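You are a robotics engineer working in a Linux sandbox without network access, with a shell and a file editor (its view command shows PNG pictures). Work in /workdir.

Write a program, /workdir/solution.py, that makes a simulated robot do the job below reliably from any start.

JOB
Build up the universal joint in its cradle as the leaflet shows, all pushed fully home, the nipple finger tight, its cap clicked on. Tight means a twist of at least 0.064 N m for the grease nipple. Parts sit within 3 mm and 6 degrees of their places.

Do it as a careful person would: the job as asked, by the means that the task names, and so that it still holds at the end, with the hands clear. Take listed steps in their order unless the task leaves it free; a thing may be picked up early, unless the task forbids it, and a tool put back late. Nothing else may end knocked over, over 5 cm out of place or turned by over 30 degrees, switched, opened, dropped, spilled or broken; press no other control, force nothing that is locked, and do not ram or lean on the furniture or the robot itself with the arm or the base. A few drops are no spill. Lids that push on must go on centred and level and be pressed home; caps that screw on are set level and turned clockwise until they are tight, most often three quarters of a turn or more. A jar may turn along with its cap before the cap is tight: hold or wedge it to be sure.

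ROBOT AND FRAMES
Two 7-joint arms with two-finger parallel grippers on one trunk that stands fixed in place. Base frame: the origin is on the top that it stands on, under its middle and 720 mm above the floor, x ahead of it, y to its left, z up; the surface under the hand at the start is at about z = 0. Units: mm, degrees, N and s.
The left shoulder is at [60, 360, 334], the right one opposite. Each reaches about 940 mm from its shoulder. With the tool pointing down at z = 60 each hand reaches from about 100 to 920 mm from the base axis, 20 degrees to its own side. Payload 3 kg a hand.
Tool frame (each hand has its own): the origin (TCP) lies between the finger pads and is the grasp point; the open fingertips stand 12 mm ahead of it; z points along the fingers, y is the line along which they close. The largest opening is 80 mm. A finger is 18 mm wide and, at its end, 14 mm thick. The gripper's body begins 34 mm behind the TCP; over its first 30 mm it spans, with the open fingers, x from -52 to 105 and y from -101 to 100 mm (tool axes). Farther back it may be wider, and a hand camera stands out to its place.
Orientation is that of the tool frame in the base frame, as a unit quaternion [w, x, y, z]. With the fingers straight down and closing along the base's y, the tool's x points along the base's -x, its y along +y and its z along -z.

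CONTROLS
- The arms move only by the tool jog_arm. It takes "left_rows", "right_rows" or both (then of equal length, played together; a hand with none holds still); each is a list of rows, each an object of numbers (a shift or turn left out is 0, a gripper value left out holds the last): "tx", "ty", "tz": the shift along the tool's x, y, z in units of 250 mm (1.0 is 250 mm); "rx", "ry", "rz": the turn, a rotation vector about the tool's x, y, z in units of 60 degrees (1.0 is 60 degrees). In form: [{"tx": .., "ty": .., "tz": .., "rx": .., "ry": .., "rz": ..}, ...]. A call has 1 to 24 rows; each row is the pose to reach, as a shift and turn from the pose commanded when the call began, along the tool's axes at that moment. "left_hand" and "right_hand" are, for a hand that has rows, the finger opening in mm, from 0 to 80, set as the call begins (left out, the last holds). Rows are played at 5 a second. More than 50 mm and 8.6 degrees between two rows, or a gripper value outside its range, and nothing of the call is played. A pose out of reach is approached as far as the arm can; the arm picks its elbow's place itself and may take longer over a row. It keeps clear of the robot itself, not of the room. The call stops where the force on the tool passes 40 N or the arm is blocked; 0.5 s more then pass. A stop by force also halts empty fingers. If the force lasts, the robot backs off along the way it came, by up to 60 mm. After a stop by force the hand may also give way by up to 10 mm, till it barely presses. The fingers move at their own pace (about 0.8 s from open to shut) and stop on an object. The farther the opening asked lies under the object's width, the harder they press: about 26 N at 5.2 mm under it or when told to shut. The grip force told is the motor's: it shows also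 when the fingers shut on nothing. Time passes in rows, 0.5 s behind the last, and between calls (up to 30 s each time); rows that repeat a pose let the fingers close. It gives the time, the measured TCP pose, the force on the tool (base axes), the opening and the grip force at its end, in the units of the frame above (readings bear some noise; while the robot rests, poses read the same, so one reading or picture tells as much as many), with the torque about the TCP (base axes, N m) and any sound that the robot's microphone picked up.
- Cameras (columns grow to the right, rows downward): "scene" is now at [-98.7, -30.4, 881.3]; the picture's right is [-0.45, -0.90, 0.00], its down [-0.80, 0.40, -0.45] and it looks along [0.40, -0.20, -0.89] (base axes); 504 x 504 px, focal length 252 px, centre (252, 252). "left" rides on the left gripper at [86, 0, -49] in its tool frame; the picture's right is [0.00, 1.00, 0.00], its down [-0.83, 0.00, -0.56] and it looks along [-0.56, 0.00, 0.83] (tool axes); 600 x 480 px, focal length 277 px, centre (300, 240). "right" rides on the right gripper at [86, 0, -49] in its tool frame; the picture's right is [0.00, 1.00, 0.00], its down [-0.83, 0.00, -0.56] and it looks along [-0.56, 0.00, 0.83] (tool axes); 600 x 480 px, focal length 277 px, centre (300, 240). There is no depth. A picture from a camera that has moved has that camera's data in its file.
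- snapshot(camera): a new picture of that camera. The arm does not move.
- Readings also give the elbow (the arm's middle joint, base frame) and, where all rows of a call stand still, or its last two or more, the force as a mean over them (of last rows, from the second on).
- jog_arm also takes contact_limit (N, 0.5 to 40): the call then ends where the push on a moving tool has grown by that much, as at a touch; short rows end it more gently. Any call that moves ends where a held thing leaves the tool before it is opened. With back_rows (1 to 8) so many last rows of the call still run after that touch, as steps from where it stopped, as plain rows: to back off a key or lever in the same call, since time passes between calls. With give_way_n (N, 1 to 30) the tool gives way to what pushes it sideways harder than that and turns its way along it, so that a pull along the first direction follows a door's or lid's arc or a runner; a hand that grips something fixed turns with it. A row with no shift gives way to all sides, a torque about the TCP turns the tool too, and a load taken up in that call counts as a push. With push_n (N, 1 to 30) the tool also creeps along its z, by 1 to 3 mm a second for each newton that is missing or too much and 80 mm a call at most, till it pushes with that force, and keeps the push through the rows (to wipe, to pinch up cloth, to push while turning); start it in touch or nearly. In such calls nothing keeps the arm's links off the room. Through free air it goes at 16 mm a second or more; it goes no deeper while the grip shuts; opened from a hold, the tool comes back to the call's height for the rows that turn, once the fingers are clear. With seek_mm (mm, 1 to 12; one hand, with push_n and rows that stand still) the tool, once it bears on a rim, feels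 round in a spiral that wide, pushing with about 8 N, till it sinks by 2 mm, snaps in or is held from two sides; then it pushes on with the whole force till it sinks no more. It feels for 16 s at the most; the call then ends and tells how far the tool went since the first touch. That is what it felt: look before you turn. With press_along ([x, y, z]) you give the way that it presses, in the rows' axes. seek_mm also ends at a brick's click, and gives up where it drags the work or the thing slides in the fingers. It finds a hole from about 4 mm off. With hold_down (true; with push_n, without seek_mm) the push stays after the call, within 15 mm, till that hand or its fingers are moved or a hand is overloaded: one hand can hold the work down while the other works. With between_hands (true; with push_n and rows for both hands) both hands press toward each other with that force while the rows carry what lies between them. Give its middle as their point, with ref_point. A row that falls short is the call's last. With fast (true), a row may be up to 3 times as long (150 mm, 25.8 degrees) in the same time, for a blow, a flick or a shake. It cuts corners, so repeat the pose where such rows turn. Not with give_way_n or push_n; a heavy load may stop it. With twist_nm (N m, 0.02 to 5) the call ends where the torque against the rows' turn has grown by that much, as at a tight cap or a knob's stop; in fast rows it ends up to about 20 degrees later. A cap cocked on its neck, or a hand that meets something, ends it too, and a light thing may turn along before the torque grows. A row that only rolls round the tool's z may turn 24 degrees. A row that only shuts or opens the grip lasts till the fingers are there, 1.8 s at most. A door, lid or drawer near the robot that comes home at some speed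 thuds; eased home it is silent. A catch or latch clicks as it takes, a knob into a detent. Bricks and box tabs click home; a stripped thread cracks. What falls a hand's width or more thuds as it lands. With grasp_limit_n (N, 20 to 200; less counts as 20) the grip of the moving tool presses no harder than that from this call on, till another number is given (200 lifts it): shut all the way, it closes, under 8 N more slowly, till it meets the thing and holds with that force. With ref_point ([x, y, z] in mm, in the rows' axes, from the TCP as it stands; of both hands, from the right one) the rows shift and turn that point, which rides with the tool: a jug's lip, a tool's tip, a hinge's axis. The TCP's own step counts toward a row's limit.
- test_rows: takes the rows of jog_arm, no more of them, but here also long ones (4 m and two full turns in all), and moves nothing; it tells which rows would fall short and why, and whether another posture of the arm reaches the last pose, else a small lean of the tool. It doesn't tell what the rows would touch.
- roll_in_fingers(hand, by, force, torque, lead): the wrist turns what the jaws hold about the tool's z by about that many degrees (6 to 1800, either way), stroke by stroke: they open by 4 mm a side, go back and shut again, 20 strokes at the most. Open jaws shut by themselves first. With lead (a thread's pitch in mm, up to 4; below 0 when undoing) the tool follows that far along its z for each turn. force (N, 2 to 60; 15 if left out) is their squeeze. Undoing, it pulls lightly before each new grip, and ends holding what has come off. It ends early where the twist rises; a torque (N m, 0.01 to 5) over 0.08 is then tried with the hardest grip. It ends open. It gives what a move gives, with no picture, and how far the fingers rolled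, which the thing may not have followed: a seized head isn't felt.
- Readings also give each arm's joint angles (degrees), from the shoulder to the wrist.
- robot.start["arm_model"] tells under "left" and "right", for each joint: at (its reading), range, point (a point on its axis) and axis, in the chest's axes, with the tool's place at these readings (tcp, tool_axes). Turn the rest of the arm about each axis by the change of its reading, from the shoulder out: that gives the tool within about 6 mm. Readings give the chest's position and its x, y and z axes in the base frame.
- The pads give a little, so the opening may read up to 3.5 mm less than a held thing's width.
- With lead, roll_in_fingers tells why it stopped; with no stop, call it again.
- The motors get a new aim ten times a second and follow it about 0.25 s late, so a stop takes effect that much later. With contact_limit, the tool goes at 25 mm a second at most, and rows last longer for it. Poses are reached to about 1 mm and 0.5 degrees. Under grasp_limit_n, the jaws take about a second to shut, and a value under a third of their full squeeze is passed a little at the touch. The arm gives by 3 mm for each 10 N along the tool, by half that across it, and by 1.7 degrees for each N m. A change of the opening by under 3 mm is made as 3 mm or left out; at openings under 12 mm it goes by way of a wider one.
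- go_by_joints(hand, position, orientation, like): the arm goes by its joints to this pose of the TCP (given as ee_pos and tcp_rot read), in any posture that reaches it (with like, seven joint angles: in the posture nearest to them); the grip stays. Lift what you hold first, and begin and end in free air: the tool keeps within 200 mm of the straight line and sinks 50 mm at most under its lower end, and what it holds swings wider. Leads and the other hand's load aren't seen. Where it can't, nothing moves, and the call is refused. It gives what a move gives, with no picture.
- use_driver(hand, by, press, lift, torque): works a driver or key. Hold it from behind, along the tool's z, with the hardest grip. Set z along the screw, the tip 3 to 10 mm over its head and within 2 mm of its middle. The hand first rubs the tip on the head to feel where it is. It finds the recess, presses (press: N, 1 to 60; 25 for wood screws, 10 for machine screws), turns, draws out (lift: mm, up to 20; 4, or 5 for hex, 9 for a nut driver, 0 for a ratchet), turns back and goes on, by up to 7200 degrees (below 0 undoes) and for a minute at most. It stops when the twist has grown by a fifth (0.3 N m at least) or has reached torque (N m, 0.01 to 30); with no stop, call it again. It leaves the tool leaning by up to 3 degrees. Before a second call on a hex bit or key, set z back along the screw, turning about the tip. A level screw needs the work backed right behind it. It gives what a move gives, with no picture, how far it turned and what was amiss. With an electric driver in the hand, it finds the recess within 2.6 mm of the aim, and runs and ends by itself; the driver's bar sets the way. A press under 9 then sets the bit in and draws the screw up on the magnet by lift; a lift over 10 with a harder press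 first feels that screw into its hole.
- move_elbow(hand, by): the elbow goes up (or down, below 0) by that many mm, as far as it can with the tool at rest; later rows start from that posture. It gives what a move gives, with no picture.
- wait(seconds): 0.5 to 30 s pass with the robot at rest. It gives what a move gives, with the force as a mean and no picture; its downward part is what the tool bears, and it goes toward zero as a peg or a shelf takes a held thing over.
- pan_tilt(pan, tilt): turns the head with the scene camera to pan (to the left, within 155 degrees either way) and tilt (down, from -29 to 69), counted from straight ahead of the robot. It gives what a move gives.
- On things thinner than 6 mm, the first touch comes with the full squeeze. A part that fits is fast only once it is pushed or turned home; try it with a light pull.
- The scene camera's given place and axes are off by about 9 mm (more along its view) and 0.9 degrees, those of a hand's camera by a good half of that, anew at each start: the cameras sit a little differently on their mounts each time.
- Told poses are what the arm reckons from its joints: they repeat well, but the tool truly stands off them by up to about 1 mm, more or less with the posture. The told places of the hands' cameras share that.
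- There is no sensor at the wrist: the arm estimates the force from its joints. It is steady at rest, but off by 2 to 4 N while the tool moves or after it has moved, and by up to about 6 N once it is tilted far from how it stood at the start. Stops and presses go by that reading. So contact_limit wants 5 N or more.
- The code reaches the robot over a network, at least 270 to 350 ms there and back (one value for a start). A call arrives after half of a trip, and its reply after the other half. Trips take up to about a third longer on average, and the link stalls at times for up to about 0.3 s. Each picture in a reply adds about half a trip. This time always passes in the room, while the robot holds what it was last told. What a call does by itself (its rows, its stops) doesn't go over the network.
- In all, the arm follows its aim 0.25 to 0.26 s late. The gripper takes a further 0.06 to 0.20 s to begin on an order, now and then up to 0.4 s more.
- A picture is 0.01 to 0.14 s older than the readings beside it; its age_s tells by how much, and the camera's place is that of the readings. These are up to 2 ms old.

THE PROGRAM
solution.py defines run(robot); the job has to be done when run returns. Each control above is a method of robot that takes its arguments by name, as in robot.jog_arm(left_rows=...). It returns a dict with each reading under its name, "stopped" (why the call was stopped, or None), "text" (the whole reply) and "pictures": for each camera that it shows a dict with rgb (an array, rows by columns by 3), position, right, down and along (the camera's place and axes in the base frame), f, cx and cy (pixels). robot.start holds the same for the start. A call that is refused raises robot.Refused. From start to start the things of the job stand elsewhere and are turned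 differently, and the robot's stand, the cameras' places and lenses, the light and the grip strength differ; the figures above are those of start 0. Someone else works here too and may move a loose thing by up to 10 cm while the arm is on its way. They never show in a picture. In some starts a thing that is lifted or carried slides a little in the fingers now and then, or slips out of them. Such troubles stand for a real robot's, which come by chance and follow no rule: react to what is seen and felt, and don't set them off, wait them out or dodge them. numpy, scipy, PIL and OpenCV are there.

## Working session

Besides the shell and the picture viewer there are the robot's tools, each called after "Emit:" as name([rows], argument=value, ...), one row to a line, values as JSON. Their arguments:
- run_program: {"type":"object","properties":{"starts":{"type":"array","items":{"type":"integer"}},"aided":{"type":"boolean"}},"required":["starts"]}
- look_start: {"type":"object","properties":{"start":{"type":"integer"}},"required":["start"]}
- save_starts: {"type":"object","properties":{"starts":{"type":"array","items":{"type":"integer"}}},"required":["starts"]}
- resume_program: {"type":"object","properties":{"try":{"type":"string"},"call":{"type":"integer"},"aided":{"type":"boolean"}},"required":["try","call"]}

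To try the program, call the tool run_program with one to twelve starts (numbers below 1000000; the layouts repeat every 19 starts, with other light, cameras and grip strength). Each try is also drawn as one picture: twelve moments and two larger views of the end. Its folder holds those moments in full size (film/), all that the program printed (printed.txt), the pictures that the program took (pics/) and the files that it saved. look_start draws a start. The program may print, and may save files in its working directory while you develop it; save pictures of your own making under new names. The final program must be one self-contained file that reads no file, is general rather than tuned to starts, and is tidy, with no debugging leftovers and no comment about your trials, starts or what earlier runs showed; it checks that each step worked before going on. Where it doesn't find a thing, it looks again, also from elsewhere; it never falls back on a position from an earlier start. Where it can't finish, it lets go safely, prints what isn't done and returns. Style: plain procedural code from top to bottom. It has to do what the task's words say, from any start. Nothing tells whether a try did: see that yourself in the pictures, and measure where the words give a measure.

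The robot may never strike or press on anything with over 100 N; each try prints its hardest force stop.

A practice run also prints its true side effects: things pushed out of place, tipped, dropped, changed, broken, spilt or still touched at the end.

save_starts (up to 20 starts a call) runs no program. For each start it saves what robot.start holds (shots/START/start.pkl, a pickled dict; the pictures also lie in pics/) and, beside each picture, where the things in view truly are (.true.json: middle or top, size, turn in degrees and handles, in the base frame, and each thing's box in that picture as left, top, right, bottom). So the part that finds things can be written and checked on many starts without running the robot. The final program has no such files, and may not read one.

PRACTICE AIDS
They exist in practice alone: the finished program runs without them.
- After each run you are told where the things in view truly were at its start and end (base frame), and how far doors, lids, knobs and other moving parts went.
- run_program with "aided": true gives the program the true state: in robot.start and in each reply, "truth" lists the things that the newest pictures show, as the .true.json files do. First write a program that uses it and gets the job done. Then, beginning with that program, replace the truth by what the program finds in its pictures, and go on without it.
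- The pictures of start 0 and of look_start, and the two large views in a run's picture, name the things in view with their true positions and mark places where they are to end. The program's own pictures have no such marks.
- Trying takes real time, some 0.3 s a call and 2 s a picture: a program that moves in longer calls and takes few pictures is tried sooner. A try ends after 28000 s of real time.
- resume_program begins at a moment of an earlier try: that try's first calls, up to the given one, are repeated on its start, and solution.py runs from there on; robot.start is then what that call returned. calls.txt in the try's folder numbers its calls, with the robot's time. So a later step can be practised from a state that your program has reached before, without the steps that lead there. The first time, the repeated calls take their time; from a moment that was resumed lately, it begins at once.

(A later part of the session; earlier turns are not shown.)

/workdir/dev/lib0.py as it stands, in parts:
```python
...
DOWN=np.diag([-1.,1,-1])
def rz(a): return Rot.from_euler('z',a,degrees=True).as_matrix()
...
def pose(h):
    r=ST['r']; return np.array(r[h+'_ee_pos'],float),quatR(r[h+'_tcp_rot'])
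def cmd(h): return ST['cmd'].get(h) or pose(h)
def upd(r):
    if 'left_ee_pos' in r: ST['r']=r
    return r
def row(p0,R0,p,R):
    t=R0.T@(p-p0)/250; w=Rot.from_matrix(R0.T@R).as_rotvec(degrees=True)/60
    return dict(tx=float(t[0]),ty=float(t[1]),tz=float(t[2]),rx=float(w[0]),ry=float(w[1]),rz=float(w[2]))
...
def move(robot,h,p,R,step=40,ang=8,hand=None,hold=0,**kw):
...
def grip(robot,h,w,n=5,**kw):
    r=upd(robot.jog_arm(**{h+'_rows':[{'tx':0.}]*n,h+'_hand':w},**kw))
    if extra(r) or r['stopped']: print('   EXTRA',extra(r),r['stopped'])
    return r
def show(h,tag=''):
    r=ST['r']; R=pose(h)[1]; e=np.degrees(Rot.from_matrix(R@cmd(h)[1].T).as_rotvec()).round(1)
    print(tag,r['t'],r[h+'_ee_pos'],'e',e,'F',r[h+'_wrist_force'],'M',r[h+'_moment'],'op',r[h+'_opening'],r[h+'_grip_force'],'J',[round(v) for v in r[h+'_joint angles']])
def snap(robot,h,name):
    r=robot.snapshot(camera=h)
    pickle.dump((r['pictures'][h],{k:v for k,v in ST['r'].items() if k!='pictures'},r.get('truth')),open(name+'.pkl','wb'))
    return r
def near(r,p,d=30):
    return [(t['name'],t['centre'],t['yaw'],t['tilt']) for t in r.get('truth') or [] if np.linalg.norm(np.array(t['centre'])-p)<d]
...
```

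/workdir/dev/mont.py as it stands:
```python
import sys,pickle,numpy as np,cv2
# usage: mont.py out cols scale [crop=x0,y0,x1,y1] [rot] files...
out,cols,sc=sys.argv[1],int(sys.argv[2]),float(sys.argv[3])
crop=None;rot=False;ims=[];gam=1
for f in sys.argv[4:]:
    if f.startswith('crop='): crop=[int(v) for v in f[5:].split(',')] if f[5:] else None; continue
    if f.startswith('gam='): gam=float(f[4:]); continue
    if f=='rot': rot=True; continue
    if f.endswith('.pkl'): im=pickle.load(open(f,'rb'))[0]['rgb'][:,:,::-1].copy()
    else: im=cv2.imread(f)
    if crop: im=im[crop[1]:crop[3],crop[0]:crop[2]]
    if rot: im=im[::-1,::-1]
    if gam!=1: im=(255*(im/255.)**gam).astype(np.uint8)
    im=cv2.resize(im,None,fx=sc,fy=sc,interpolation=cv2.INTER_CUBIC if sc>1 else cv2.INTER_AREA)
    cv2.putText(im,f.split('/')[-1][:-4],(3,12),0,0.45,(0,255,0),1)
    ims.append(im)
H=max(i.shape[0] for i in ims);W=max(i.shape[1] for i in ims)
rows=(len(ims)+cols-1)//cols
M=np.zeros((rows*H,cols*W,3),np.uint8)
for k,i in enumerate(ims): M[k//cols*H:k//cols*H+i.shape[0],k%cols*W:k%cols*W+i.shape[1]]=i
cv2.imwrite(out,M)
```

View /workdir/m1.png

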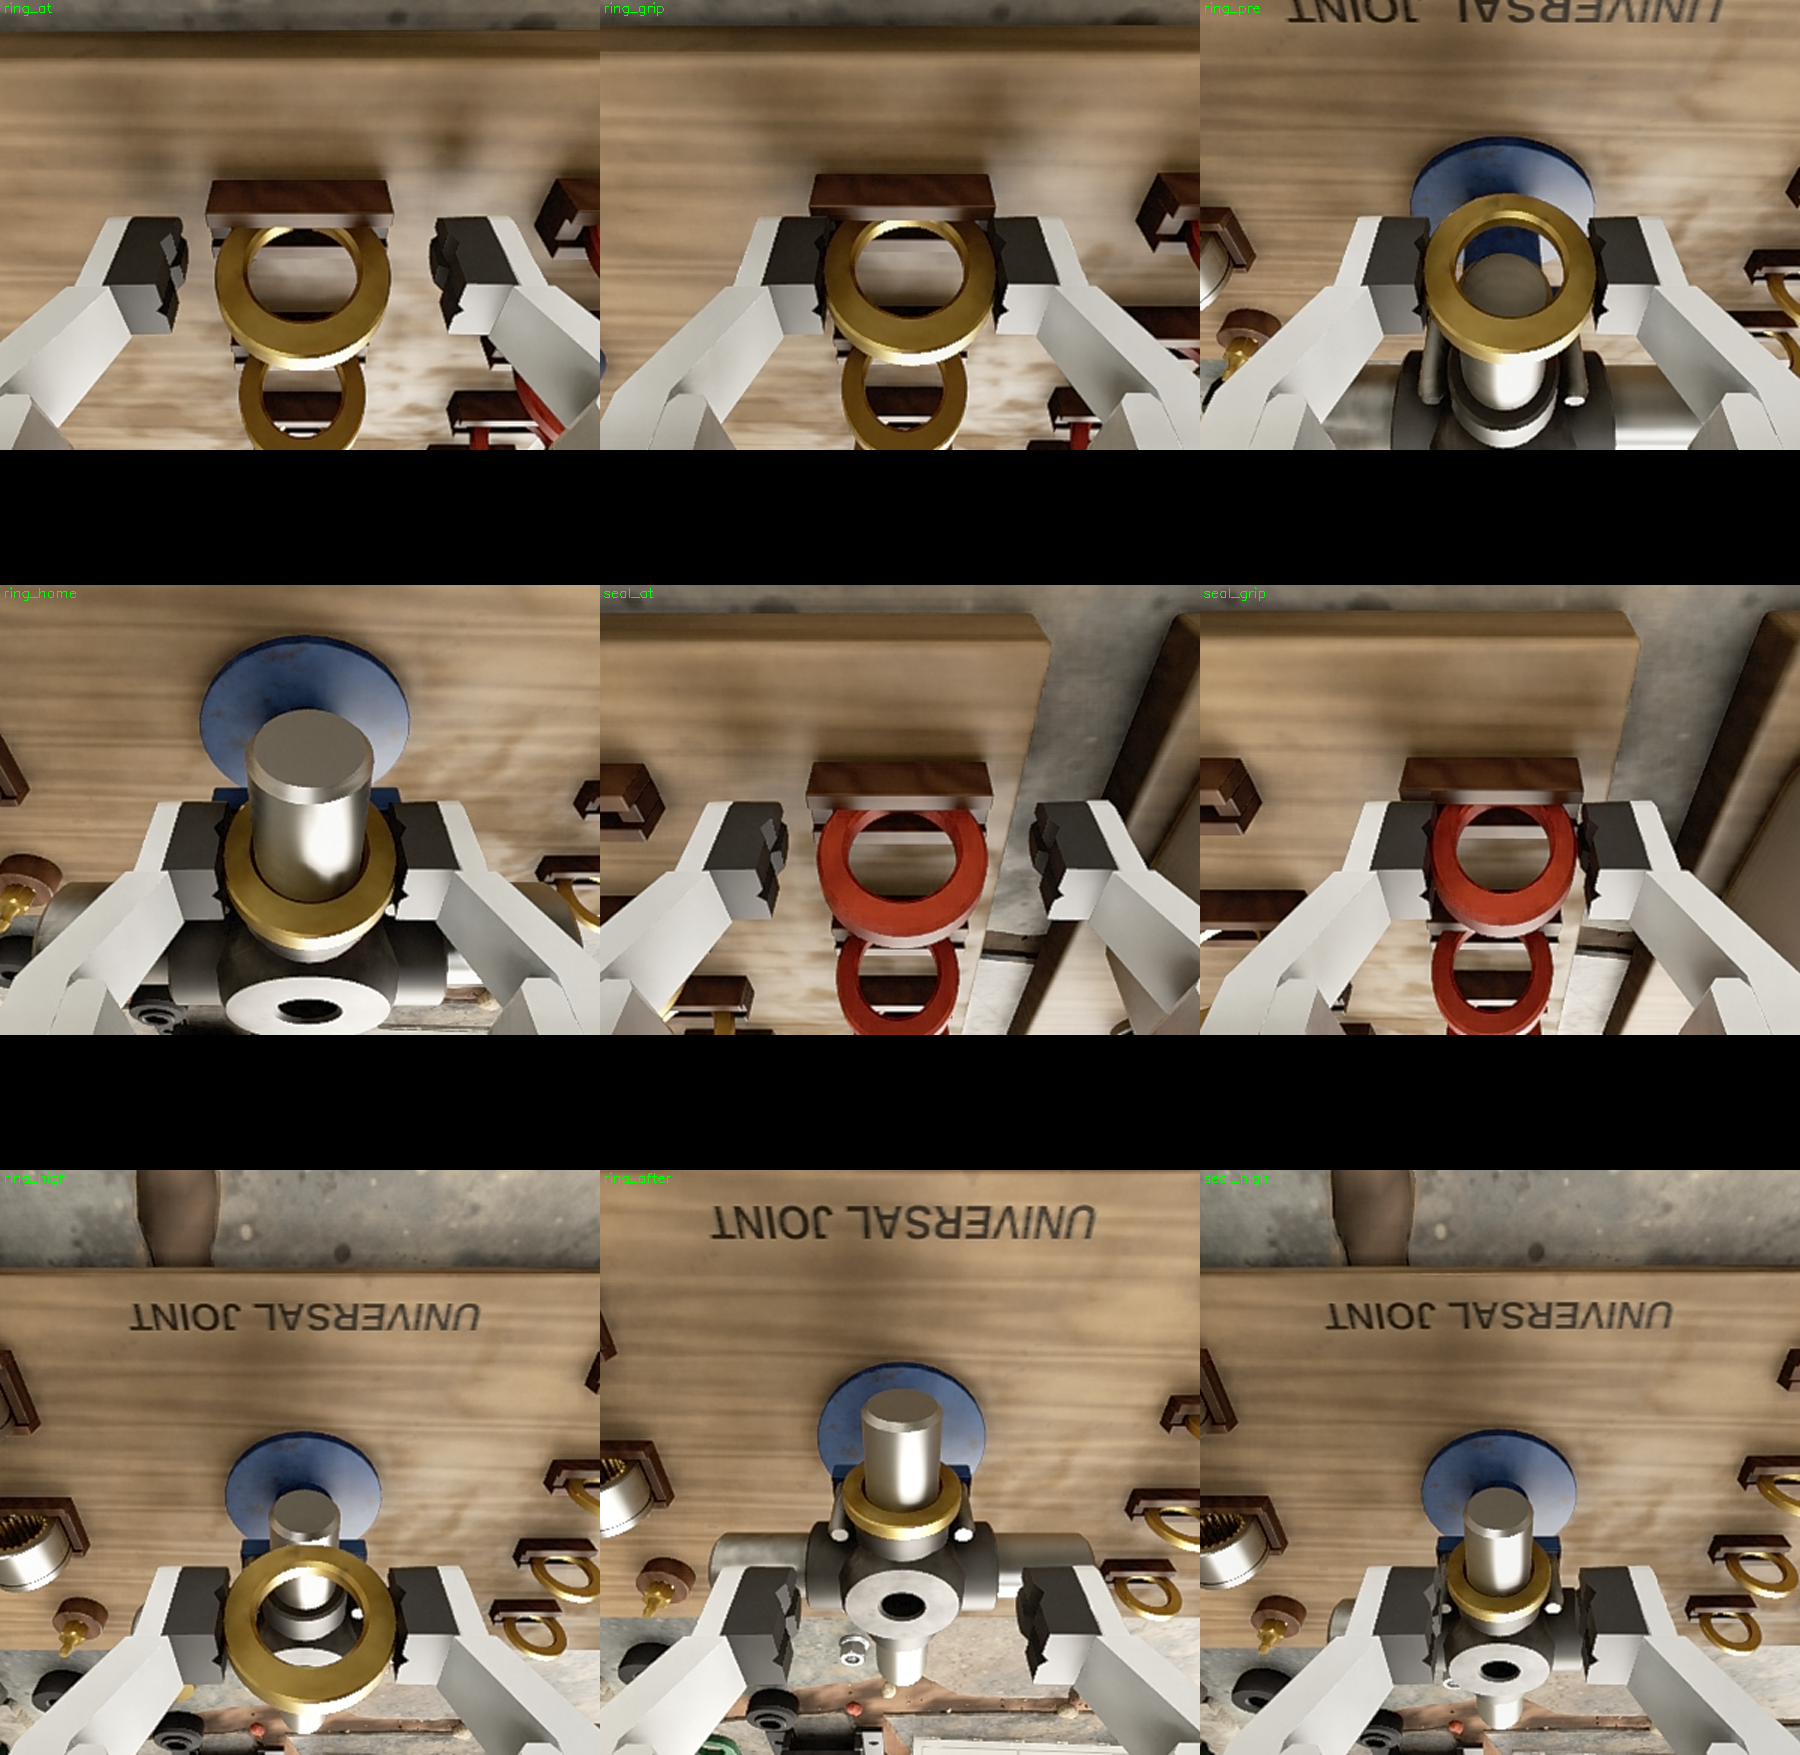

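```bash
cd /workdir; sed -i "s/^STD=.*/STD=('stopped','text','t','chest position','chest axes','head pan, tilt','truth','pictures','taken','stops so far')/" dev/lib0.py; sed -i "s/,'J',\[round(v) for v in r\[h+'_joint angles'\]\])/,*(['J',[round(v) for v in r[h+'_joint angles']]] if J else []))/; s/def show(h,tag=''):/def show(h,tag='',J=False):/" dev/lib0.py
cat dev/lib0.py > solution.py; cat >> solution.py <<'EOF'
def insert(robot,h,src,name,R,d,front,home,w,up=6):
    C=np.array([280.5,-186.2,94.3]); up=np.array([0,0,up]); src=np.array(src,float)
    move(robot,h,src+up,R,step=15,contact_limit=10); show(h,'down')
    for x in w:
        r=grip(robot,h,x,6); show(h,f'grip {x}'); snap(robot,h,name+f'_grip{x}')
    move(robot,h,src+[0,0,110],R,step=25); show(h,'lift')
    move(robot,h,C+d*(64+front+6)+[0,0,45],R); r=snap(robot,h,name+'_high'); print(near(r,pose(h)[0]))
    move(robot,h,C+d*(64+front+6)+up,R,hold=2); show(h,'pre'); r=snap(robot,h,name+'_pre'); print(near(r,pose(h)[0]))
    s=64+front+4
    while s>home-3:
        s-=4 if s>home+4 else 2
        r=move(robot,h,C+d*s+up,R,step=2,hold=2); show(h,f's={s}'); print('      ',near(r,pose(h)[0],8))
        if r['stopped'] or abs(np.dot(r[h+'_wrist_force'],d))>12: break
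    snap(robot,h,name+'_home')
    grip(robot,h,50); show(h,'open')
    move(robot,h,pose(h)[0]+d*5+[0,0,45],R); r=snap(robot,h,name+'_after'); print(near(r,C,70))
    move(robot,h,pose(h)[0]+[0,0,30],R)
def run(robot):
    upd(robot.start)
    h='left'
    d=np.array([-1.,0,0])
    insert(robot,h,[205.5,43,32.8],'seal',DOWN,d,3,39,[36,32])
EOF
```

```text
(no output)
```

Emit:
resume_program(try="004_start0", call=29, aided=true)

```text
start 0: the program ran to its end; ended at 81 s after 25 calls; force stops 0; side effects: none; picture: runs/005_start0/film.png
truly, at the start (base frame, mm): dust ring middle [205.0, -37.0, 33.0], turned -90.0 degrees; rubber seal middle [205.0, 43.0, 33.0], turned -90.0 degrees; needle cup middle [215.0, -335.0, 34.0], turned -90.0 degrees; dust ring middle [263.0, -37.0, 33.0], turned -90.0 degrees; rubber seal middle [263.0, 43.0, 33.0], turned -90.0 degrees; dust ring middle [321.0, -37.0, 33.0], turned -90.0 degrees; rubber seal middle [321.0, 43.0, 33.0], turned -90.0 degrees; needle cup middle [300.0, -335.0, 34.0], turned -90.0 degrees; dust ring middle [379.0, -37.0, 33.0], turned -90.0 degrees; rubber seal middle [379.0, 43.0, 33.0], turned -90.0 degrees; needle cup middle [300.0, -415.0, 34.0], turned -90.0 degrees; grease nipple middle [385.0, -336.0, 33.0], turned -90.0 degrees; dust cap middle [422.0, -434.0, 22.0], turned 57.0 degrees; leaflet middle [773.0, 29.0, 133.0], turned -94.0 degrees; pebble middle [605.0, 34.0, 4.0], turned -71.0 degrees; pebble middle [600.0, -27.0, 5.0], turned 53.0 degrees
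truly, at the end (base frame, mm): dust ring middle [247.0, -186.0, 94.0], turned -90.0 degrees; rubber seal middle [208.0, -240.0, 32.0], turned 90.0 degrees; needle cup middle [215.0, -335.0, 34.0], turned -90.0 degrees; dust ring middle [263.0, -38.0, 33.0], turned -90.0 degrees; rubber seal middle [263.0, 41.0, 33.0], turned -90.0 degrees; dust ring middle [321.0, -38.0, 33.0], turned -90.0 degrees; rubber seal middle [321.0, 42.0, 33.0], turned -90.0 degrees; needle cup middle [300.0, -335.0, 34.0], turned -90.0 degrees; dust ring middle [379.0, -38.0, 33.0], turned -90.0 degrees; rubber seal middle [379.0, 42.0, 33.0], turned -90.0 degrees; needle cup middle [300.0, -415.0, 34.0], turned -90.0 degrees; grease nipple middle [385.0, -336.0, 33.0], turned -90.0 degrees; dust cap middle [422.0, -434.0, 22.0], turned 57.0 degrees; lorry joint cross middle [281.0, -186.0, 94.0], turned -90.0 degrees; joint board middle [300.0, -186.0, 50.0], turned -90.0 degrees; flange nut middle [492.0, -225.0, 7.0], turned 0.0 degrees
down 46.6 [204.7, 42.8, 39.3] e [-0.2 -0.1  0.1] F [-0.2, -1.1, 0.6] M [0.18, -0.29, -0.19] op 56.0 0.1
grip 36 48.9 [204.7, 42.7, 39.5] e [-0.2 -0.1  0.1] F [-0.3, -1.9, 0.7] M [0.15, -0.24, -0.21] op 36.0 0.0
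grip 32 52.0 [205.1, 42.6, 39.5] e [-0.2 -0.1  0.1] F [1.4, -0.3, 0.8] M [-0.11, -0.05, -0.2] op 32.2 2.3
lift 54.4 [204.8, 42.8, 142.4] e [ 0.1 -0.2  0.1] F [0.0, 0.3, -2.6] M [0.0, -0.17, -0.12] op 31.8 1.6
[('rubber seal', [208.0, -186.0, 122.0], -90.0, 90)]
   EXTRA {'heard': 'thud'}
pre 58.3 [206.4, -186.1, 100.2] e [ 0.1 -0.2  0.1] F [0.3, 0.0, -0.1] M [-0.14, -0.24, -0.04] op 31.5 0.1
[]
s=67 60.7 [212.0, -186.4, 100.6] e [ 0.1 -0.2  0.1] F [-1.3, -1.4, -1.2] M [0.23, -0.24, -0.14] op 31.5 0.2
       []
s=63 62.3 [216.2, -186.4, 100.4] e [ 0.1 -0.2  0.1] F [-0.5, -0.6, 0.2] M [0.02, -0.13, -0.19] op 31.5 0.1
       []
s=59 63.9 [220.3, -186.2, 100.4] e [ 0.1 -0.2  0.1] F [-1.0, -1.7, -0.2] M [0.1, -0.27, -0.04] op 31.5 0.0
       []
s=55 65.6 [224.0, -186.5, 100.4] e [ 0.1 -0.2  0.1] F [-0.6, -1.0, 0.3] M [0.15, -0.16, -0.09] op 31.5 0.1
       []
s=51 67.2 [228.5, -186.0, 100.5] e [ 0.1 -0.2  0.1] F [-0.6, -2.0, -0.1] M [0.39, -0.15, -0.35] op 31.5 0.0
       []
s=47 68.8 [232.2, -186.4, 100.5] e [ 0.1 -0.2  0.1] F [-0.5, -0.7, -1.4] M [0.13, -0.34, 0.02] op 31.5 0.1
       []
s=43 70.5 [235.9, -186.4, 100.7] e [ 0.1 -0.2  0.1] F [-2.1, -2.2, -0.6] M [0.17, -0.32, 0.06] op 31.5 0.0
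       []
s=41 71.9 [235.9, -186.4, 100.7] e [ 0.1 -0.1  0. ] F [-6.2, -1.1, -0.1] M [0.16, -0.3, 0.09] op 31.5 0.1
       []
s=39 73.4 [236.0, -186.5, 100.6] e [ 0.2  0.1 -0.1] F [-11.3, -0.2, 0.8] M [0.18, -0.29, 0.17] op 31.5 0.0
       []
   STOP None
s=37 74.8 [236.0, -186.5, 100.7] e [0. 0. 0.] F [-14.0, -1.2, 0.7] M [0.19, -0.27, 0.18] op 31.5 0.1
       []
open 78.4 [236.0, -186.5, 100.7] e [0. 0. 0.] F [-0.2, -1.4, 0.0] M [0.13, -0.35, 0.06] op 49.3 0.1
   STOP None
[('dust ring', [247.0, -186.0, 94.0], -90.0, 90), ('lorry joint cross', [281.0, -186.0, 94.0], -90.0, 0), ('joint board', [300.0, -186.0, 50.0], -90.0, 0)]
```

```bash
cd /workdir; R=runs/005_start0; python3 dev/mont.py m1.png 4 1.5 gam=0.7 crop=150,200,450,450 $R/seal_grip36.pkl $R/seal_grip32.pkl $R/seal_high.pkl $R/seal_pre.pkl
```

```text
(no output)
```

View /workdir/m1.png

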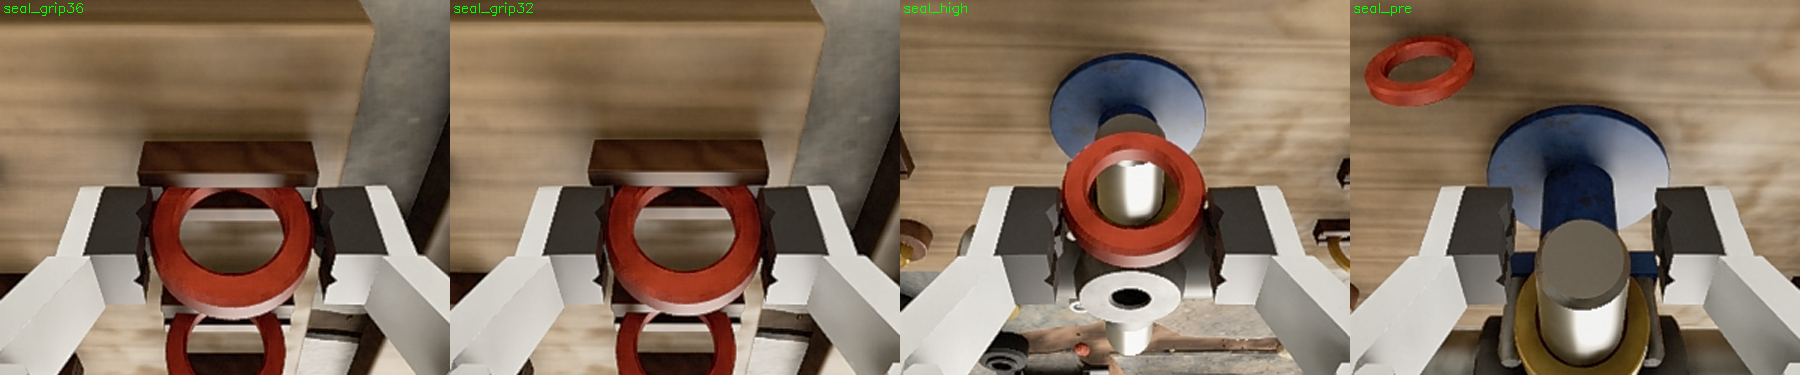

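```bash
cd /workdir; cat dev/lib0.py > solution.py; cat >> solution.py <<'EOF'
def run(robot):
    upd(robot.start)
    h='left'; R=DOWN
    C=np.array([280.5,-186.2,94.3]); d=np.array([-1.,0,0])
    src=np.array([205.5,43,32.8])
    move(robot,h,src+[0,0,5.5],R,step=15,contact_limit=10); show(h,'down')
    for x in (39,36,33,30,27,24,0):
        r=grip(robot,h,x,6); show(h,f'grip {x}'); print('      ',near(r,src,8))
        if x in (30,24,0): snap(robot,h,f'g{x}')
    r=grip(robot,h,45,6); 
    move(robot,h,src+[0,0,60],R); r=snap(robot,h,'released'); print(near(r,src,8))
    R=rz(-90)@DOWN
    move(robot,h,src+[0,0,60],R,hand=24)
    move(robot,h,src+[0,0,11.7+12],R,hold=2); show(h,'down')
    r=grip(robot,h,0,6); show(h,'wall'); r=snap(robot,h,'wall'); print(near(r,src,8))
    move(robot,h,src+[0,0,130],R,step=25); show(h,'lift')
    up=np.array([0,0,23.7])
    move(robot,h,C+d*73+[0,0,60],R); r=snap(robot,h,'high'); print(near(r,pose(h)[0],40))
    move(robot,h,C+d*73+up,R,hold=2); show(h,'pre'); r=snap(robot,h,'pre'); print(near(r,pose(h)[0],40))
    for s in (68,65,62,59,56,53):
        r=move(robot,h,C+d*s+up,R,step=2,hold=2); show(h,f's={s}'); print('      ',near(r,pose(h)[0],28))
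        if r['stopped'] or abs(np.dot(r[h+'_wrist_force'],d))>12: break
    snap(robot,h,'on')
    grip(robot,h,12); show(h,'open')
    move(robot,h,pose(h)[0]+[0,0,45],R); r=snap(robot,h,'after'); print(near(r,C,70))
    R=DOWN
    move(robot,h,C+d*80+[0,0,60],R,hand=25)
    up=np.array([0,0,3.5])
    move(robot,h,C+d*80+up,R,hold=2); snap(robot,h,'prepush')
    for s in (68,64,60,56,53,51,49,47):
        r=move(robot,h,C+d*s+up,R,step=2,hold=2); show(h,f's={s}'); print('      ',near(r,pose(h)[0],28))
        if r['stopped'] or abs(np.dot(r[h+'_wrist_force'],d))>12: break
    snap(robot,h,'pushed')
    move(robot,h,C+d*80+up,R)
    move(robot,h,C+d*60+[0,0,50],R); r=snap(robot,h,'end'); print(near(r,C,70))
EOF
```

```text
(no output)
```

Emit:
resume_program(try="004_start0", call=29, aided=true)

```text
start 0: the program ran to its end; ended at 117 s after 48 calls; force stops 0; side effects: none; picture: runs/006_start0/film.png
truly, at the start (base frame, mm): dust ring middle [205.0, -37.0, 33.0], turned -90.0 degrees; rubber seal middle [205.0, 43.0, 33.0], turned -90.0 degrees; needle cup middle [215.0, -335.0, 34.0], turned -90.0 degrees; dust ring middle [263.0, -37.0, 33.0], turned -90.0 degrees; rubber seal middle [263.0, 43.0, 33.0], turned -90.0 degrees; dust ring middle [321.0, -37.0, 33.0], turned -90.0 degrees; rubber seal middle [321.0, 43.0, 33.0], turned -90.0 degrees; needle cup middle [300.0, -335.0, 34.0], turned -90.0 degrees; dust ring middle [379.0, -37.0, 33.0], turned -90.0 degrees; rubber seal middle [379.0, 43.0, 33.0], turned -90.0 degrees; needle cup middle [300.0, -415.0, 34.0], turned -90.0 degrees; grease nipple middle [385.0, -336.0, 33.0], turned -90.0 degrees; dust cap middle [422.0, -434.0, 22.0], turned 57.0 degrees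; leaflet middle [773.0, 29.0, 133.0], turned -94.0 degrees; pebble middle [605.0, 34.0, 4.0], turned -71.0 degrees; pebble middle [600.0, -27.0, 5.0], turned 53.0 degrees
truly, at the end (base frame, mm): dust ring middle [247.0, -186.0, 94.0], turned -90.0 degrees; rubber seal middle [242.0, -186.0, 94.0], turned -90.0 degrees; needle cup middle [215.0, -335.0, 34.0], turned -90.0 degrees; dust ring middle [263.0, -38.0, 33.0], turned -90.0 degrees; rubber seal middle [263.0, 41.0, 33.0], turned -90.0 degrees; dust ring middle [321.0, -38.0, 33.0], turned -90.0 degrees; rubber seal middle [321.0, 42.0, 33.0], turned -90.0 degrees; needle cup middle [300.0, -335.0, 34.0], turned -90.0 degrees; dust ring middle [379.0, -38.0, 33.0], turned -90.0 degrees; rubber seal middle [379.0, 42.0, 33.0], turned -90.0 degrees; needle cup middle [300.0, -415.0, 34.0], turned -90.0 degrees; grease nipple middle [385.0, -336.0, 33.0], turned -90.0 degrees; dust cap middle [422.0, -434.0, 22.0], turned 57.0 degrees; lorry joint cross middle [281.0, -186.0, 94.0], turned -90.0 degrees; joint board middle [300.0, -186.0, 50.0], turned -90.0 degrees; flange nut middle [492.0, -225.0, 7.0], turned 0.0 degrees
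.0, 33.0], -90.0, 90)]
[('rubber seal', [205.0, 43.0, 32.0], -90.0, 90)]
down 71.5 [204.8, 42.5, 56.8] e [ 0.2 -0.3  0.1] F [-0.2, 0.9, 0.9] M [-0.17, -0.23, -0.01] op 23.4 0.1
wall 73.9 [204.8, 42.6, 56.7] e [ 0.2 -0.3  0.1] F [-0.1, 0.8, 1.0] M [-0.15, -0.21, -0.01] op 5.2 26.1
[('rubber seal', [205.0, 43.0, 32.0], -90.0, 91)]
lift 76.3 [204.3, 42.9, 163.1] e [ 0.1 -0.2 -0. ] F [0.9, -0.7, -1.9] M [0.04, -0.13, -0.21] op 5.2 26.1
[]
pre 80.2 [207.1, -185.9, 117.8] e [ 0.2 -0.3  0.1] F [-0.6, -1.3, -1.3] M [0.27, -0.29, -0.14] op 5.2 26.2
[]
s=68 82.6 [212.3, -186.3, 117.6] e [ 0.2 -0.3  0.1] F [1.2, 0.3, -0.9] M [-0.29, -0.1, 0.05] op 5.2 25.7
       []
s=65 84.2 [215.0, -186.7, 117.8] e [ 0.2 -0.3  0.1] F [-1.8, -1.7, -1.0] M [0.32, -0.48, -0.15] op 5.2 26.1
       []
s=62 85.8 [216.2, -186.5, 117.8] e [ 0.1 -0.2 -0. ] F [-5.3, 0.2, 0.6] M [0.19, -0.44, -0.18] op 5.2 25.2
       []
s=59 87.5 [221.2, -186.4, 118.3] e [ 0.2 -0.3  0.1] F [0.0, -0.9, 1.0] M [-0.02, -0.19, -0.16] op 5.2 25.7
       []
s=56 89.1 [222.7, -186.5, 118.1] e [ 0.1 -0.2  0.1] F [-3.9, -1.1, 3.9] M [0.14, -0.25, -0.17] op 5.2 25.9
       []
s=53 90.7 [225.5, -186.2, 118.3] e [ 0.  -0.2 -0. ] F [-3.7, -1.4, 2.8] M [0.26, -0.22, -0.15] op 5.2 25.8
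       []
open 93.3 [224.7, -186.7, 117.9] e [ 0.1 -0.2 -0. ] F [-5.3, -1.0, 2.4] M [0.13, 0.04, -0.19] op 11.5 0.1
[]
s=68 102.8 [212.0, -186.2, 97.5] e [ 0.2 -0.1  0. ] F [-1.3, -2.8, 0.0] M [0.18, -0.41, 0.02] op 25.5 0.1
       []
s=64 104.5 [215.8, -186.4, 97.5] e [ 0.2 -0.1  0. ] F [-0.1, 0.6, -0.3] M [0.09, -0.17, -0.09] op 25.5 0.1
       []
s=60 106.1 [220.3, -186.3, 97.4] e [ 0.2 -0.1  0. ] F [-1.2, -1.2, -0.8] M [0.1, -0.17, -0.04] op 25.5 0.0
       []
s=56 107.8 [224.4, -186.0, 97.4] e [ 0.2 -0.1  0. ] F [-1.4, -0.9, -0.6] M [-0.06, -0.42, -0.14] op 25.5 0.0
       []
s=53 109.4 [227.0, -186.6, 97.6] e [ 0.2 -0.1  0. ] F [-1.1, -1.1, -0.9] M [-0.01, -0.38, -0.04] op 25.5 0.1
       []
s=51 110.8 [229.2, -186.6, 97.6] e [ 0.2 -0.1  0. ] F [-0.9, -1.4, -1.0] M [0.08, -0.47, 0.05] op 25.5 0.1
       []
s=49 112.3 [230.2, -186.5, 97.6] e [ 0.2 -0.1  0. ] F [-3.0, 0.9, -0.1] M [-0.06, -0.42, 0.11] op 25.5 0.6
       []
s=47 113.7 [230.3, -186.6, 97.6] e [0.2 0.  0. ] F [-7.6, 2.0, 0.7] M [-0.06, -0.41, 0.16] op 25.5 0.5
       []
[('dust ring', [247.0, -186.0, 94.0], -90.0, 90), ('rubber seal', [242.0, -186.0, 94.0], -90.0, 90), ('lorry joint cross', [281.0, -186.0, 94.0], -90.0, 0), ('joint board', [300.0, -186.0, 50.0], -90.0, 0)]
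```

```bash
cd /workdir; R=$(ls -d runs/* | tail -1); head -22 $R/printed.txt; python3 dev/mont.py m1.png 5 1.2 gam=0.7 crop=150,180,450,450 $R/g30.pkl $R/g24.pkl $R/g0.pkl $R/wall.pkl $R/pre.pkl $R/on.pkl $R/after.pkl $R/prepush.pkl $R/pushed.pkl $R/end.pkl
```

```text
down 46.7 [205.0, 42.9, 38.5] e [-0.1 -0.  -0. ] F [0.0, -1.3, 1.2] M [0.18, -0.26, -0.15] op 56.0 0.2
grip 39 48.9 [205.1, 42.9, 38.6] e [-0.2 -0.1  0.1] F [0.2, -1.3, 1.1] M [0.18, -0.25, -0.16] op 38.8 0.1
       [('rubber seal', [205.0, 42.0, 33.0], -90.0, 90)]
grip 36 50.9 [205.1, 42.7, 38.7] e [-0.2 -0.1  0.1] F [0.7, -2.2, 2.1] M [0.12, -0.09, -0.18] op 36.0 0.7
       [('rubber seal', [205.0, 43.0, 33.0], -90.0, 90)]
grip 33 53.5 [204.9, 42.9, 39.2] e [-0.2 -0.1  0.1] F [1.1, -2.1, 1.2] M [0.29, 0.05, -0.16] op 31.5 1.1
       [('rubber seal', [205.0, 43.0, 33.0], -90.0, 90)]
grip 30 55.5 [205.2, 43.1, 38.7] e [ 0.1 -0.3  0.1] F [0.5, -1.1, -0.4] M [0.1, -0.09, -0.21] op 30.8 3.2
       [('rubber seal', [205.0, 43.0, 32.0], -90.0, 90)]
   EXTRA {'stopped in row 2 (left hand)': 'the held thing left the tool; the commanded pose is now the measured one'} stopped in row 2 (left hand): the held thing left the tool; the commanded pose is now the measured one
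grip 27 57.0 [205.1, 43.1, 38.7] e [ 0.1 -0.3  0.1] F [0.2, -1.4, 0.1] M [0.1, -0.1, -0.18] op 25.5 1.6
       [('rubber seal', [205.0, 43.0, 32.0], -90.0, 90)]
grip 24 59.2 [205.1, 43.2, 38.9] e [ 0.1 -0.3  0.1] F [1.2, -0.5, 0.1] M [0.11, -0.08, -0.03] op 23.4 3.3
       [('rubber seal', [205.0, 43.0, 32.0], -90.0, 90)]
grip 0 62.1 [205.1, 43.3, 38.9] e [ 0.2 -0.3  0.1] F [1.0, -0.6, -0.5] M [0.05, -0.07, 0.0] op 16.4 23.5
       [('rubber seal', [205.0, 43.0, 33.0], -90.0, 90)]
[('rubber seal', [205.0, 43.0, 32.0], -90.0, 90)]
down 71.5 [204.8, 42.5, 56.8] e [ 0.2 -0.3  0.1] F [-0.2, 0.9, 0.9] M [-0.17, -0.23, -0.01] op 23.4 0.1
wall 73.9 [204.8, 42.6, 56.7] e [ 0.2 -0.3  0.1] F [-0.1, 0.8, 1.0] M [-0.15, -0.21, -0.01] op 5.2 26.1
[('rubber seal', [205.0, 43.0, 32.0], -90.0, 91)]
lift 76.3 [204.3, 42.9, 163.1] e [ 0.1 -0.2 -0. ] F [0.9, -0.7, -1.9] M [0.04, -0.13, -0.21] op 5.2 26.1
[]
```

View /workdir/m1.png

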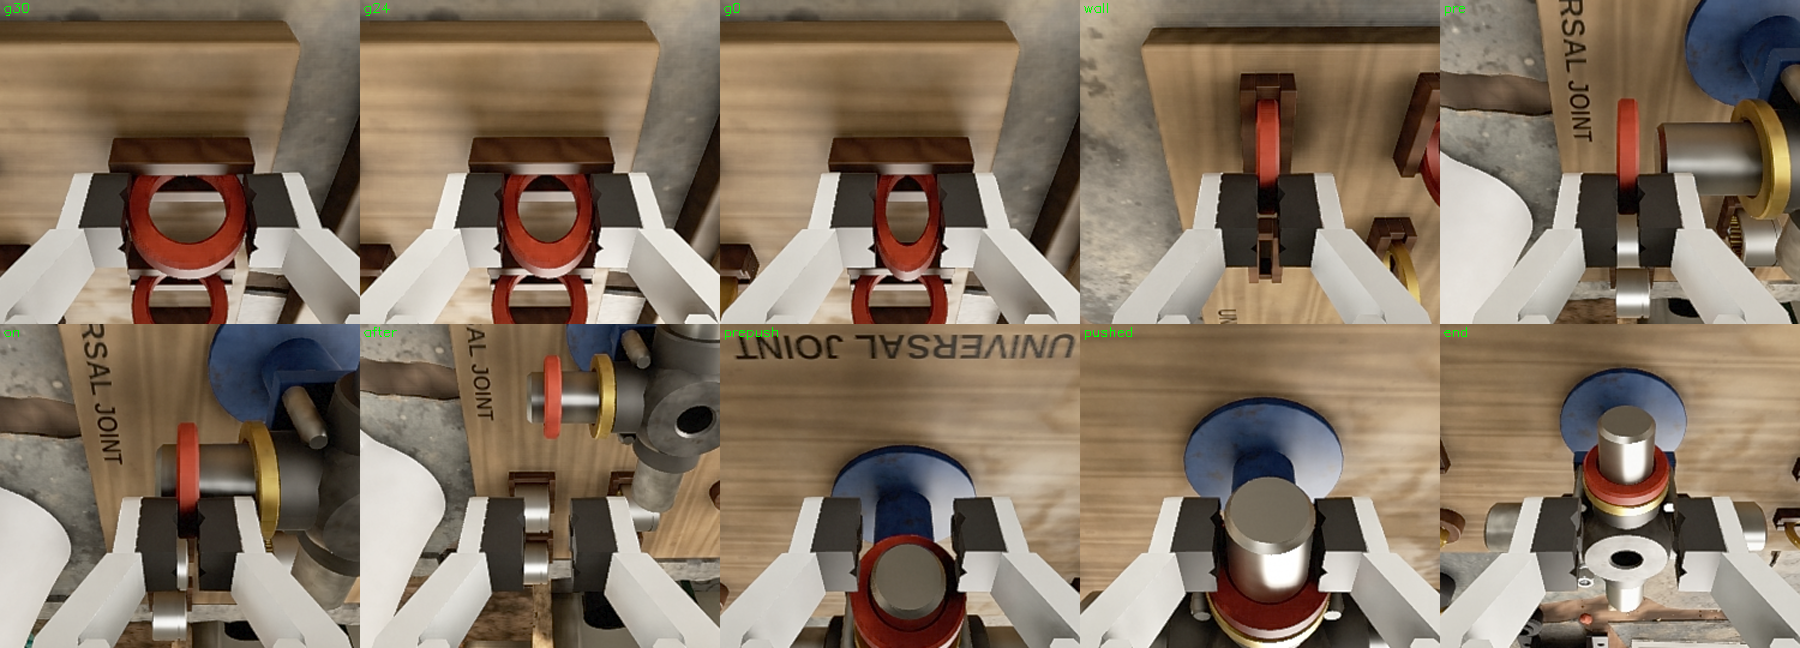

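```bash
cd /workdir; tail -2 runs/006_start0/calls.txt; cat dev/lib0.py > solution.py; cat >> solution.py <<'EOF'
def test(robot,h,p,R):
    r=robot.test_rows(**{h+'_rows':[row(*cmd(h),np.array(p,float),R)]}); print('TEST',h,p,r['text'],[k for k in r])
def run(robot):
    upd(robot.start)
    h='left'
    C=np.array([280.5,-186.2,94.3]); d=np.array([-1.,0,0])
    test(robot,'right',[215,-415,40],DOWN)
    test(robot,'right',[400,-415,40],DOWN)
    test(robot,'left',[215,-335,40],DOWN)
    move(robot,h,[260,-186,200],DOWN)
    move(robot,h,[260,-186,200],rz(-90)@DOWN)
    R=rz(-180)@DOWN
    src=np.array([215.5,-335.2,34.3]); up=np.array([0,0,6.])
    move(robot,h,src+[0,0,130],R,hand=56); show(h,'over',1)
    move(robot,h,src+[0,0,45],R); snap(robot,h,'cup_above')
    move(robot,h,src+up,R,step=15,contact_limit=8); show(h,'down',1)
    r=grip(robot,h,0,6); show(h,'grip'); r=snap(robot,h,'cup_grip'); print(near(r,src,8))
    move(robot,h,src+[0,0,130],R,step=25); show(h,'lift')
    move(robot,h,C+d*84+[0,0,70],rz(-90)@DOWN); R=DOWN
    move(robot,h,C+d*84+[0,0,45],R); r=snap(robot,h,'cup_high'); print(near(r,pose(h)[0]))
    move(robot,h,C+d*84+up,R,hold=2); show(h,'pre'); r=snap(robot,h,'cup_pre'); print(near(r,pose(h)[0]))
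    for s in (78,75,72,68,64,60,58,56,55,54,53,52,51,50):
        r=move(robot,h,C+d*s+up,R,step=2,hold=2); show(h,f's={s}'); print('      ',near(r,pose(h)[0],9))
        if r['stopped'] or abs(np.dot(r[h+'_wrist_force'],d))>12: break
    snap(robot,h,'cup_home')
    grip(robot,h,50); show(h,'open')
    move(robot,h,pose(h)[0]+d*5+[0,0,45],R); r=snap(robot,h,'cup_after'); print(near(r,C,70))
    # nipple
    move(robot,h,pose(h)[0]+[0,0,40],R)
    src=np.array([385.5,-336.2,33.3])
    move(robot,h,src+[0,0,130],R,hand=34)
    move(robot,h,src+[0,0,35],R); snap(robot,h,'nip_above')
    move(robot,h,src+[0,0,10],R,step=15,contact_limit=8,hold=2); show(h,'down',1);snap(robot,h,'nip_at')
EOF
```

```text
76 116.5 s jog_arm
77 116.8 s snapshot
```

Emit:
resume_program(try="006_start0", call=75, aided=true)

```text
start 0: the program ran to its end; ended at 173 s after 35 calls; force stops 1, the hardest at 41 N; side effects: cardan board is still touched; picture: runs/007_start0/film.png
truly, at the start (base frame, mm): dust ring middle [205.0, -37.0, 33.0], turned -90.0 degrees; rubber seal middle [205.0, 43.0, 33.0], turned -90.0 degrees; needle cup middle [215.0, -335.0, 34.0], turned -90.0 degrees; dust ring middle [263.0, -37.0, 33.0], turned -90.0 degrees; rubber seal middle [263.0, 43.0, 33.0], turned -90.0 degrees; dust ring middle [321.0, -37.0, 33.0], turned -90.0 degrees; rubber seal middle [321.0, 43.0, 33.0], turned -90.0 degrees; needle cup middle [300.0, -335.0, 34.0], turned -90.0 degrees; dust ring middle [379.0, -37.0, 33.0], turned -90.0 degrees; rubber seal middle [379.0, 43.0, 33.0], turned -90.0 degrees; needle cup middle [300.0, -415.0, 34.0], turned -90.0 degrees; grease nipple middle [385.0, -336.0, 33.0], turned -90.0 degrees; dust cap middle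 [422.0, -434.0, 22.0], turned 57.0 degrees; leaflet middle [773.0, 29.0, 133.0], turned -94.0 degrees; pebble middle [605.0, 34.0, 4.0], turned -71.0 degrees; pebble middle [600.0, -27.0, 5.0], turned 53.0 degrees
truly, at the end (base frame, mm): 
 1: the arm would meet the other arm; short by 6.0 mm and 8.0 degrees)'}
   STOP None
[]
   EXTRA {'left hand out of reach, approached as far as the arm can': 'row 1 (row 1: the arm would meet the other arm; short by 7.0 mm and 8.0 degrees)'}
   STOP None
pre 134.8 [227.8, -290.1, 174.4] e [0. 0. 0.] F [0.3, -0.6, -1.0] M [0.19, -0.14, -0.16] op 0.0 16.4
[]
   EXTRA {'left hand out of reach, approached as far as the arm can': 'row 2 (row 2: the arm would meet the other arm; short by 4.0 mm and 4.0 degrees)'}
   STOP None
s=78 136.6 [227.8, -290.1, 174.4] e [0. 0. 0.] F [0.1, -0.7, -1.0] M [0.2, -0.16, -0.16] op 0.0 15.8
       []
   EXTRA {'left hand out of reach, approached as far as the arm can': 'row 2 (row 2: the arm would meet the other arm; short by 4.0 mm and 5.0 degrees)'}
   STOP None
s=75 137.8 [227.8, -290.0, 174.4] e [0. 0. 0.] F [0.3, -0.7, -1.0] M [0.21, -0.14, -0.16] op 0.0 15.9
       []
   EXTRA {'left hand out of reach, approached as far as the arm can': 'row 2 (row 2: the arm would meet the other arm; short by 4.0 mm and 4.0 degrees)'}
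   STOP None
s=72 139.0 [227.7, -290.0, 174.4] e [0. 0. 0.] F [0.3, -1.0, -0.8] M [0.31, -0.24, -0.15] op 0.0 15.8
       []
   EXTRA {'left hand out of reach, approached as far as the arm can': 'row 2 (row 2: the arm would meet the other arm; short by 4.0 mm and 5.0 degrees)'}
   STOP None
s=68 140.3 [227.8, -290.0, 174.4] e [0. 0. 0.] F [0.3, -1.0, -0.8] M [0.32, -0.24, -0.15] op 0.0 16.5
       []
   STOP None
s=64 157.0 [217.2, -192.8, 110.3] e [0. 0. 0.] F [3.0, -15.1, 16.4] M [0.22, -0.26, -0.25] op 0.0 15.7
       []
   EXTRA {'stopped in row 8 (left hand)': 'the force on the tool passed its limit at 41 N (the readings are from after the stop); the commanded pose is now the measured one'}
   STOP stopped in row 8 (left hand): the force on the tool passed its limit at 41 N (the readings are from after the stop); the commanded pose is now the measured one
s=60 159.2 [216.6, -193.2, 111.5] e [0. 0. 0.] F [-3.1, -0.3, 5.1] M [0.15, 0.05, -0.13] op 1.0 0.0
       []
open 163.2 [217.1, -193.0, 112.4] e [0. 0. 0.] F [0.0, -1.7, -0.8] M [0.26, -0.16, -0.19] op 49.7 0.0
[('dust ring', [246.0, -184.0, 94.0], -90.0, 90), ('rubber seal', [240.0, -184.0, 94.0], -91.0, 90), ('lorry joint cross', [280.0, -184.0, 94.0], -90.0, 0), ('joint board', [300.0, -184.0, 50.0], -90.0, 0)]
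down 172.2 [384.9, -336.4, 40.2] e [-0.   0.  -0.1] F [-0.1, -1.7, 1.4] M [0.27, -0.06, 0.0] op 33.6 0.1 J [49, 67, 27, 61, -29, 58, 77]
```

```bash
cd /workdir; R=$(ls -d runs/* | tail -1); head -14 $R/printed.txt; tail -3 $R/calls.txt; python3 dev/mont.py m1.png 4 1.5 gam=0.7 crop=150,150,450,450 $R/cup_above.pkl $R/cup_grip.pkl $R/cup_high.pkl $R/cup_pre.pkl $R/cup_home.pkl $R/cup_after.pkl $R/nip_above.pkl $R/nip_at.pkl
```

```text
TEST right [215, -415, 40] right hand would fall short: row 1 (row 1: the arm would meet the robot's body; short by 190.0 mm and 23.0 degrees; no clear posture reaches the last pose from here; it does with the tool turned by [0.0, 30.0, 0.0] degrees about the base axes) ['stopped', 'text', 'right hand would fall short', 'truth', 'pictures']
TEST right [400, -415, 40] every row is in reach ['stopped', 'text', 'every row is in reach', 'truth', 'pictures']
TEST left [215, -335, 40] left hand would fall short: row 1 (row 1: the arm would meet the other arm; short by 100.0 mm and 0.0 degrees; no clear posture reaches the last pose from here) ['stopped', 'text', 'left hand would fall short', 'truth', 'pictures']
   EXTRA {'left hand out of reach, approached as far as the arm can': 'row 9 (row 9: the arm would meet the other arm; short by 7.0 mm and 4.0 degrees)'}
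   STOP None
over 124.4 [228.2, -291.7, 174.3] e [0. 0. 0.] F [0.1, -1.8, -1.2] M [0.23, -0.08, -0.09] op 56.3 0.1 J [27, 53, 62, 94, -51, 65, -51]
   EXTRA {'left hand out of reach, approached as far as the arm can': 'row 1 (row 1: the arm would meet the other arm; short by 26.0 mm and 6.0 degrees)'}
   STOP None
   EXTRA {'left hand out of reach, approached as far as the arm can': 'row 1 (row 1: the arm would meet the other arm; short by 14.0 mm and 3.0 degrees)'}
   STOP None
down 127.0 [228.2, -291.7, 174.3] e [0. 0. 0.] F [0.2, -0.7, -1.4] M [0.07, 0.02, -0.12] op 56.3 0.1 J [27, 53, 62, 94, -51, 65, -50]
grip 129.7 [228.2, -291.7, 174.2] e [0. 0. 0.] F [0.2, -0.5, -1.4] M [0.06, 0.02, -0.11] op 0.0 16.0
[]
   EXTRA {'left hand out of reach, approached as far as the arm can': 'row 1 (row 1: the arm would meet the other arm; short by 12.0 mm and 7.0 degrees)'}
108 169.8 s snapshot
109 172.2 s jog_arm
110 172.5 s snapshot
```

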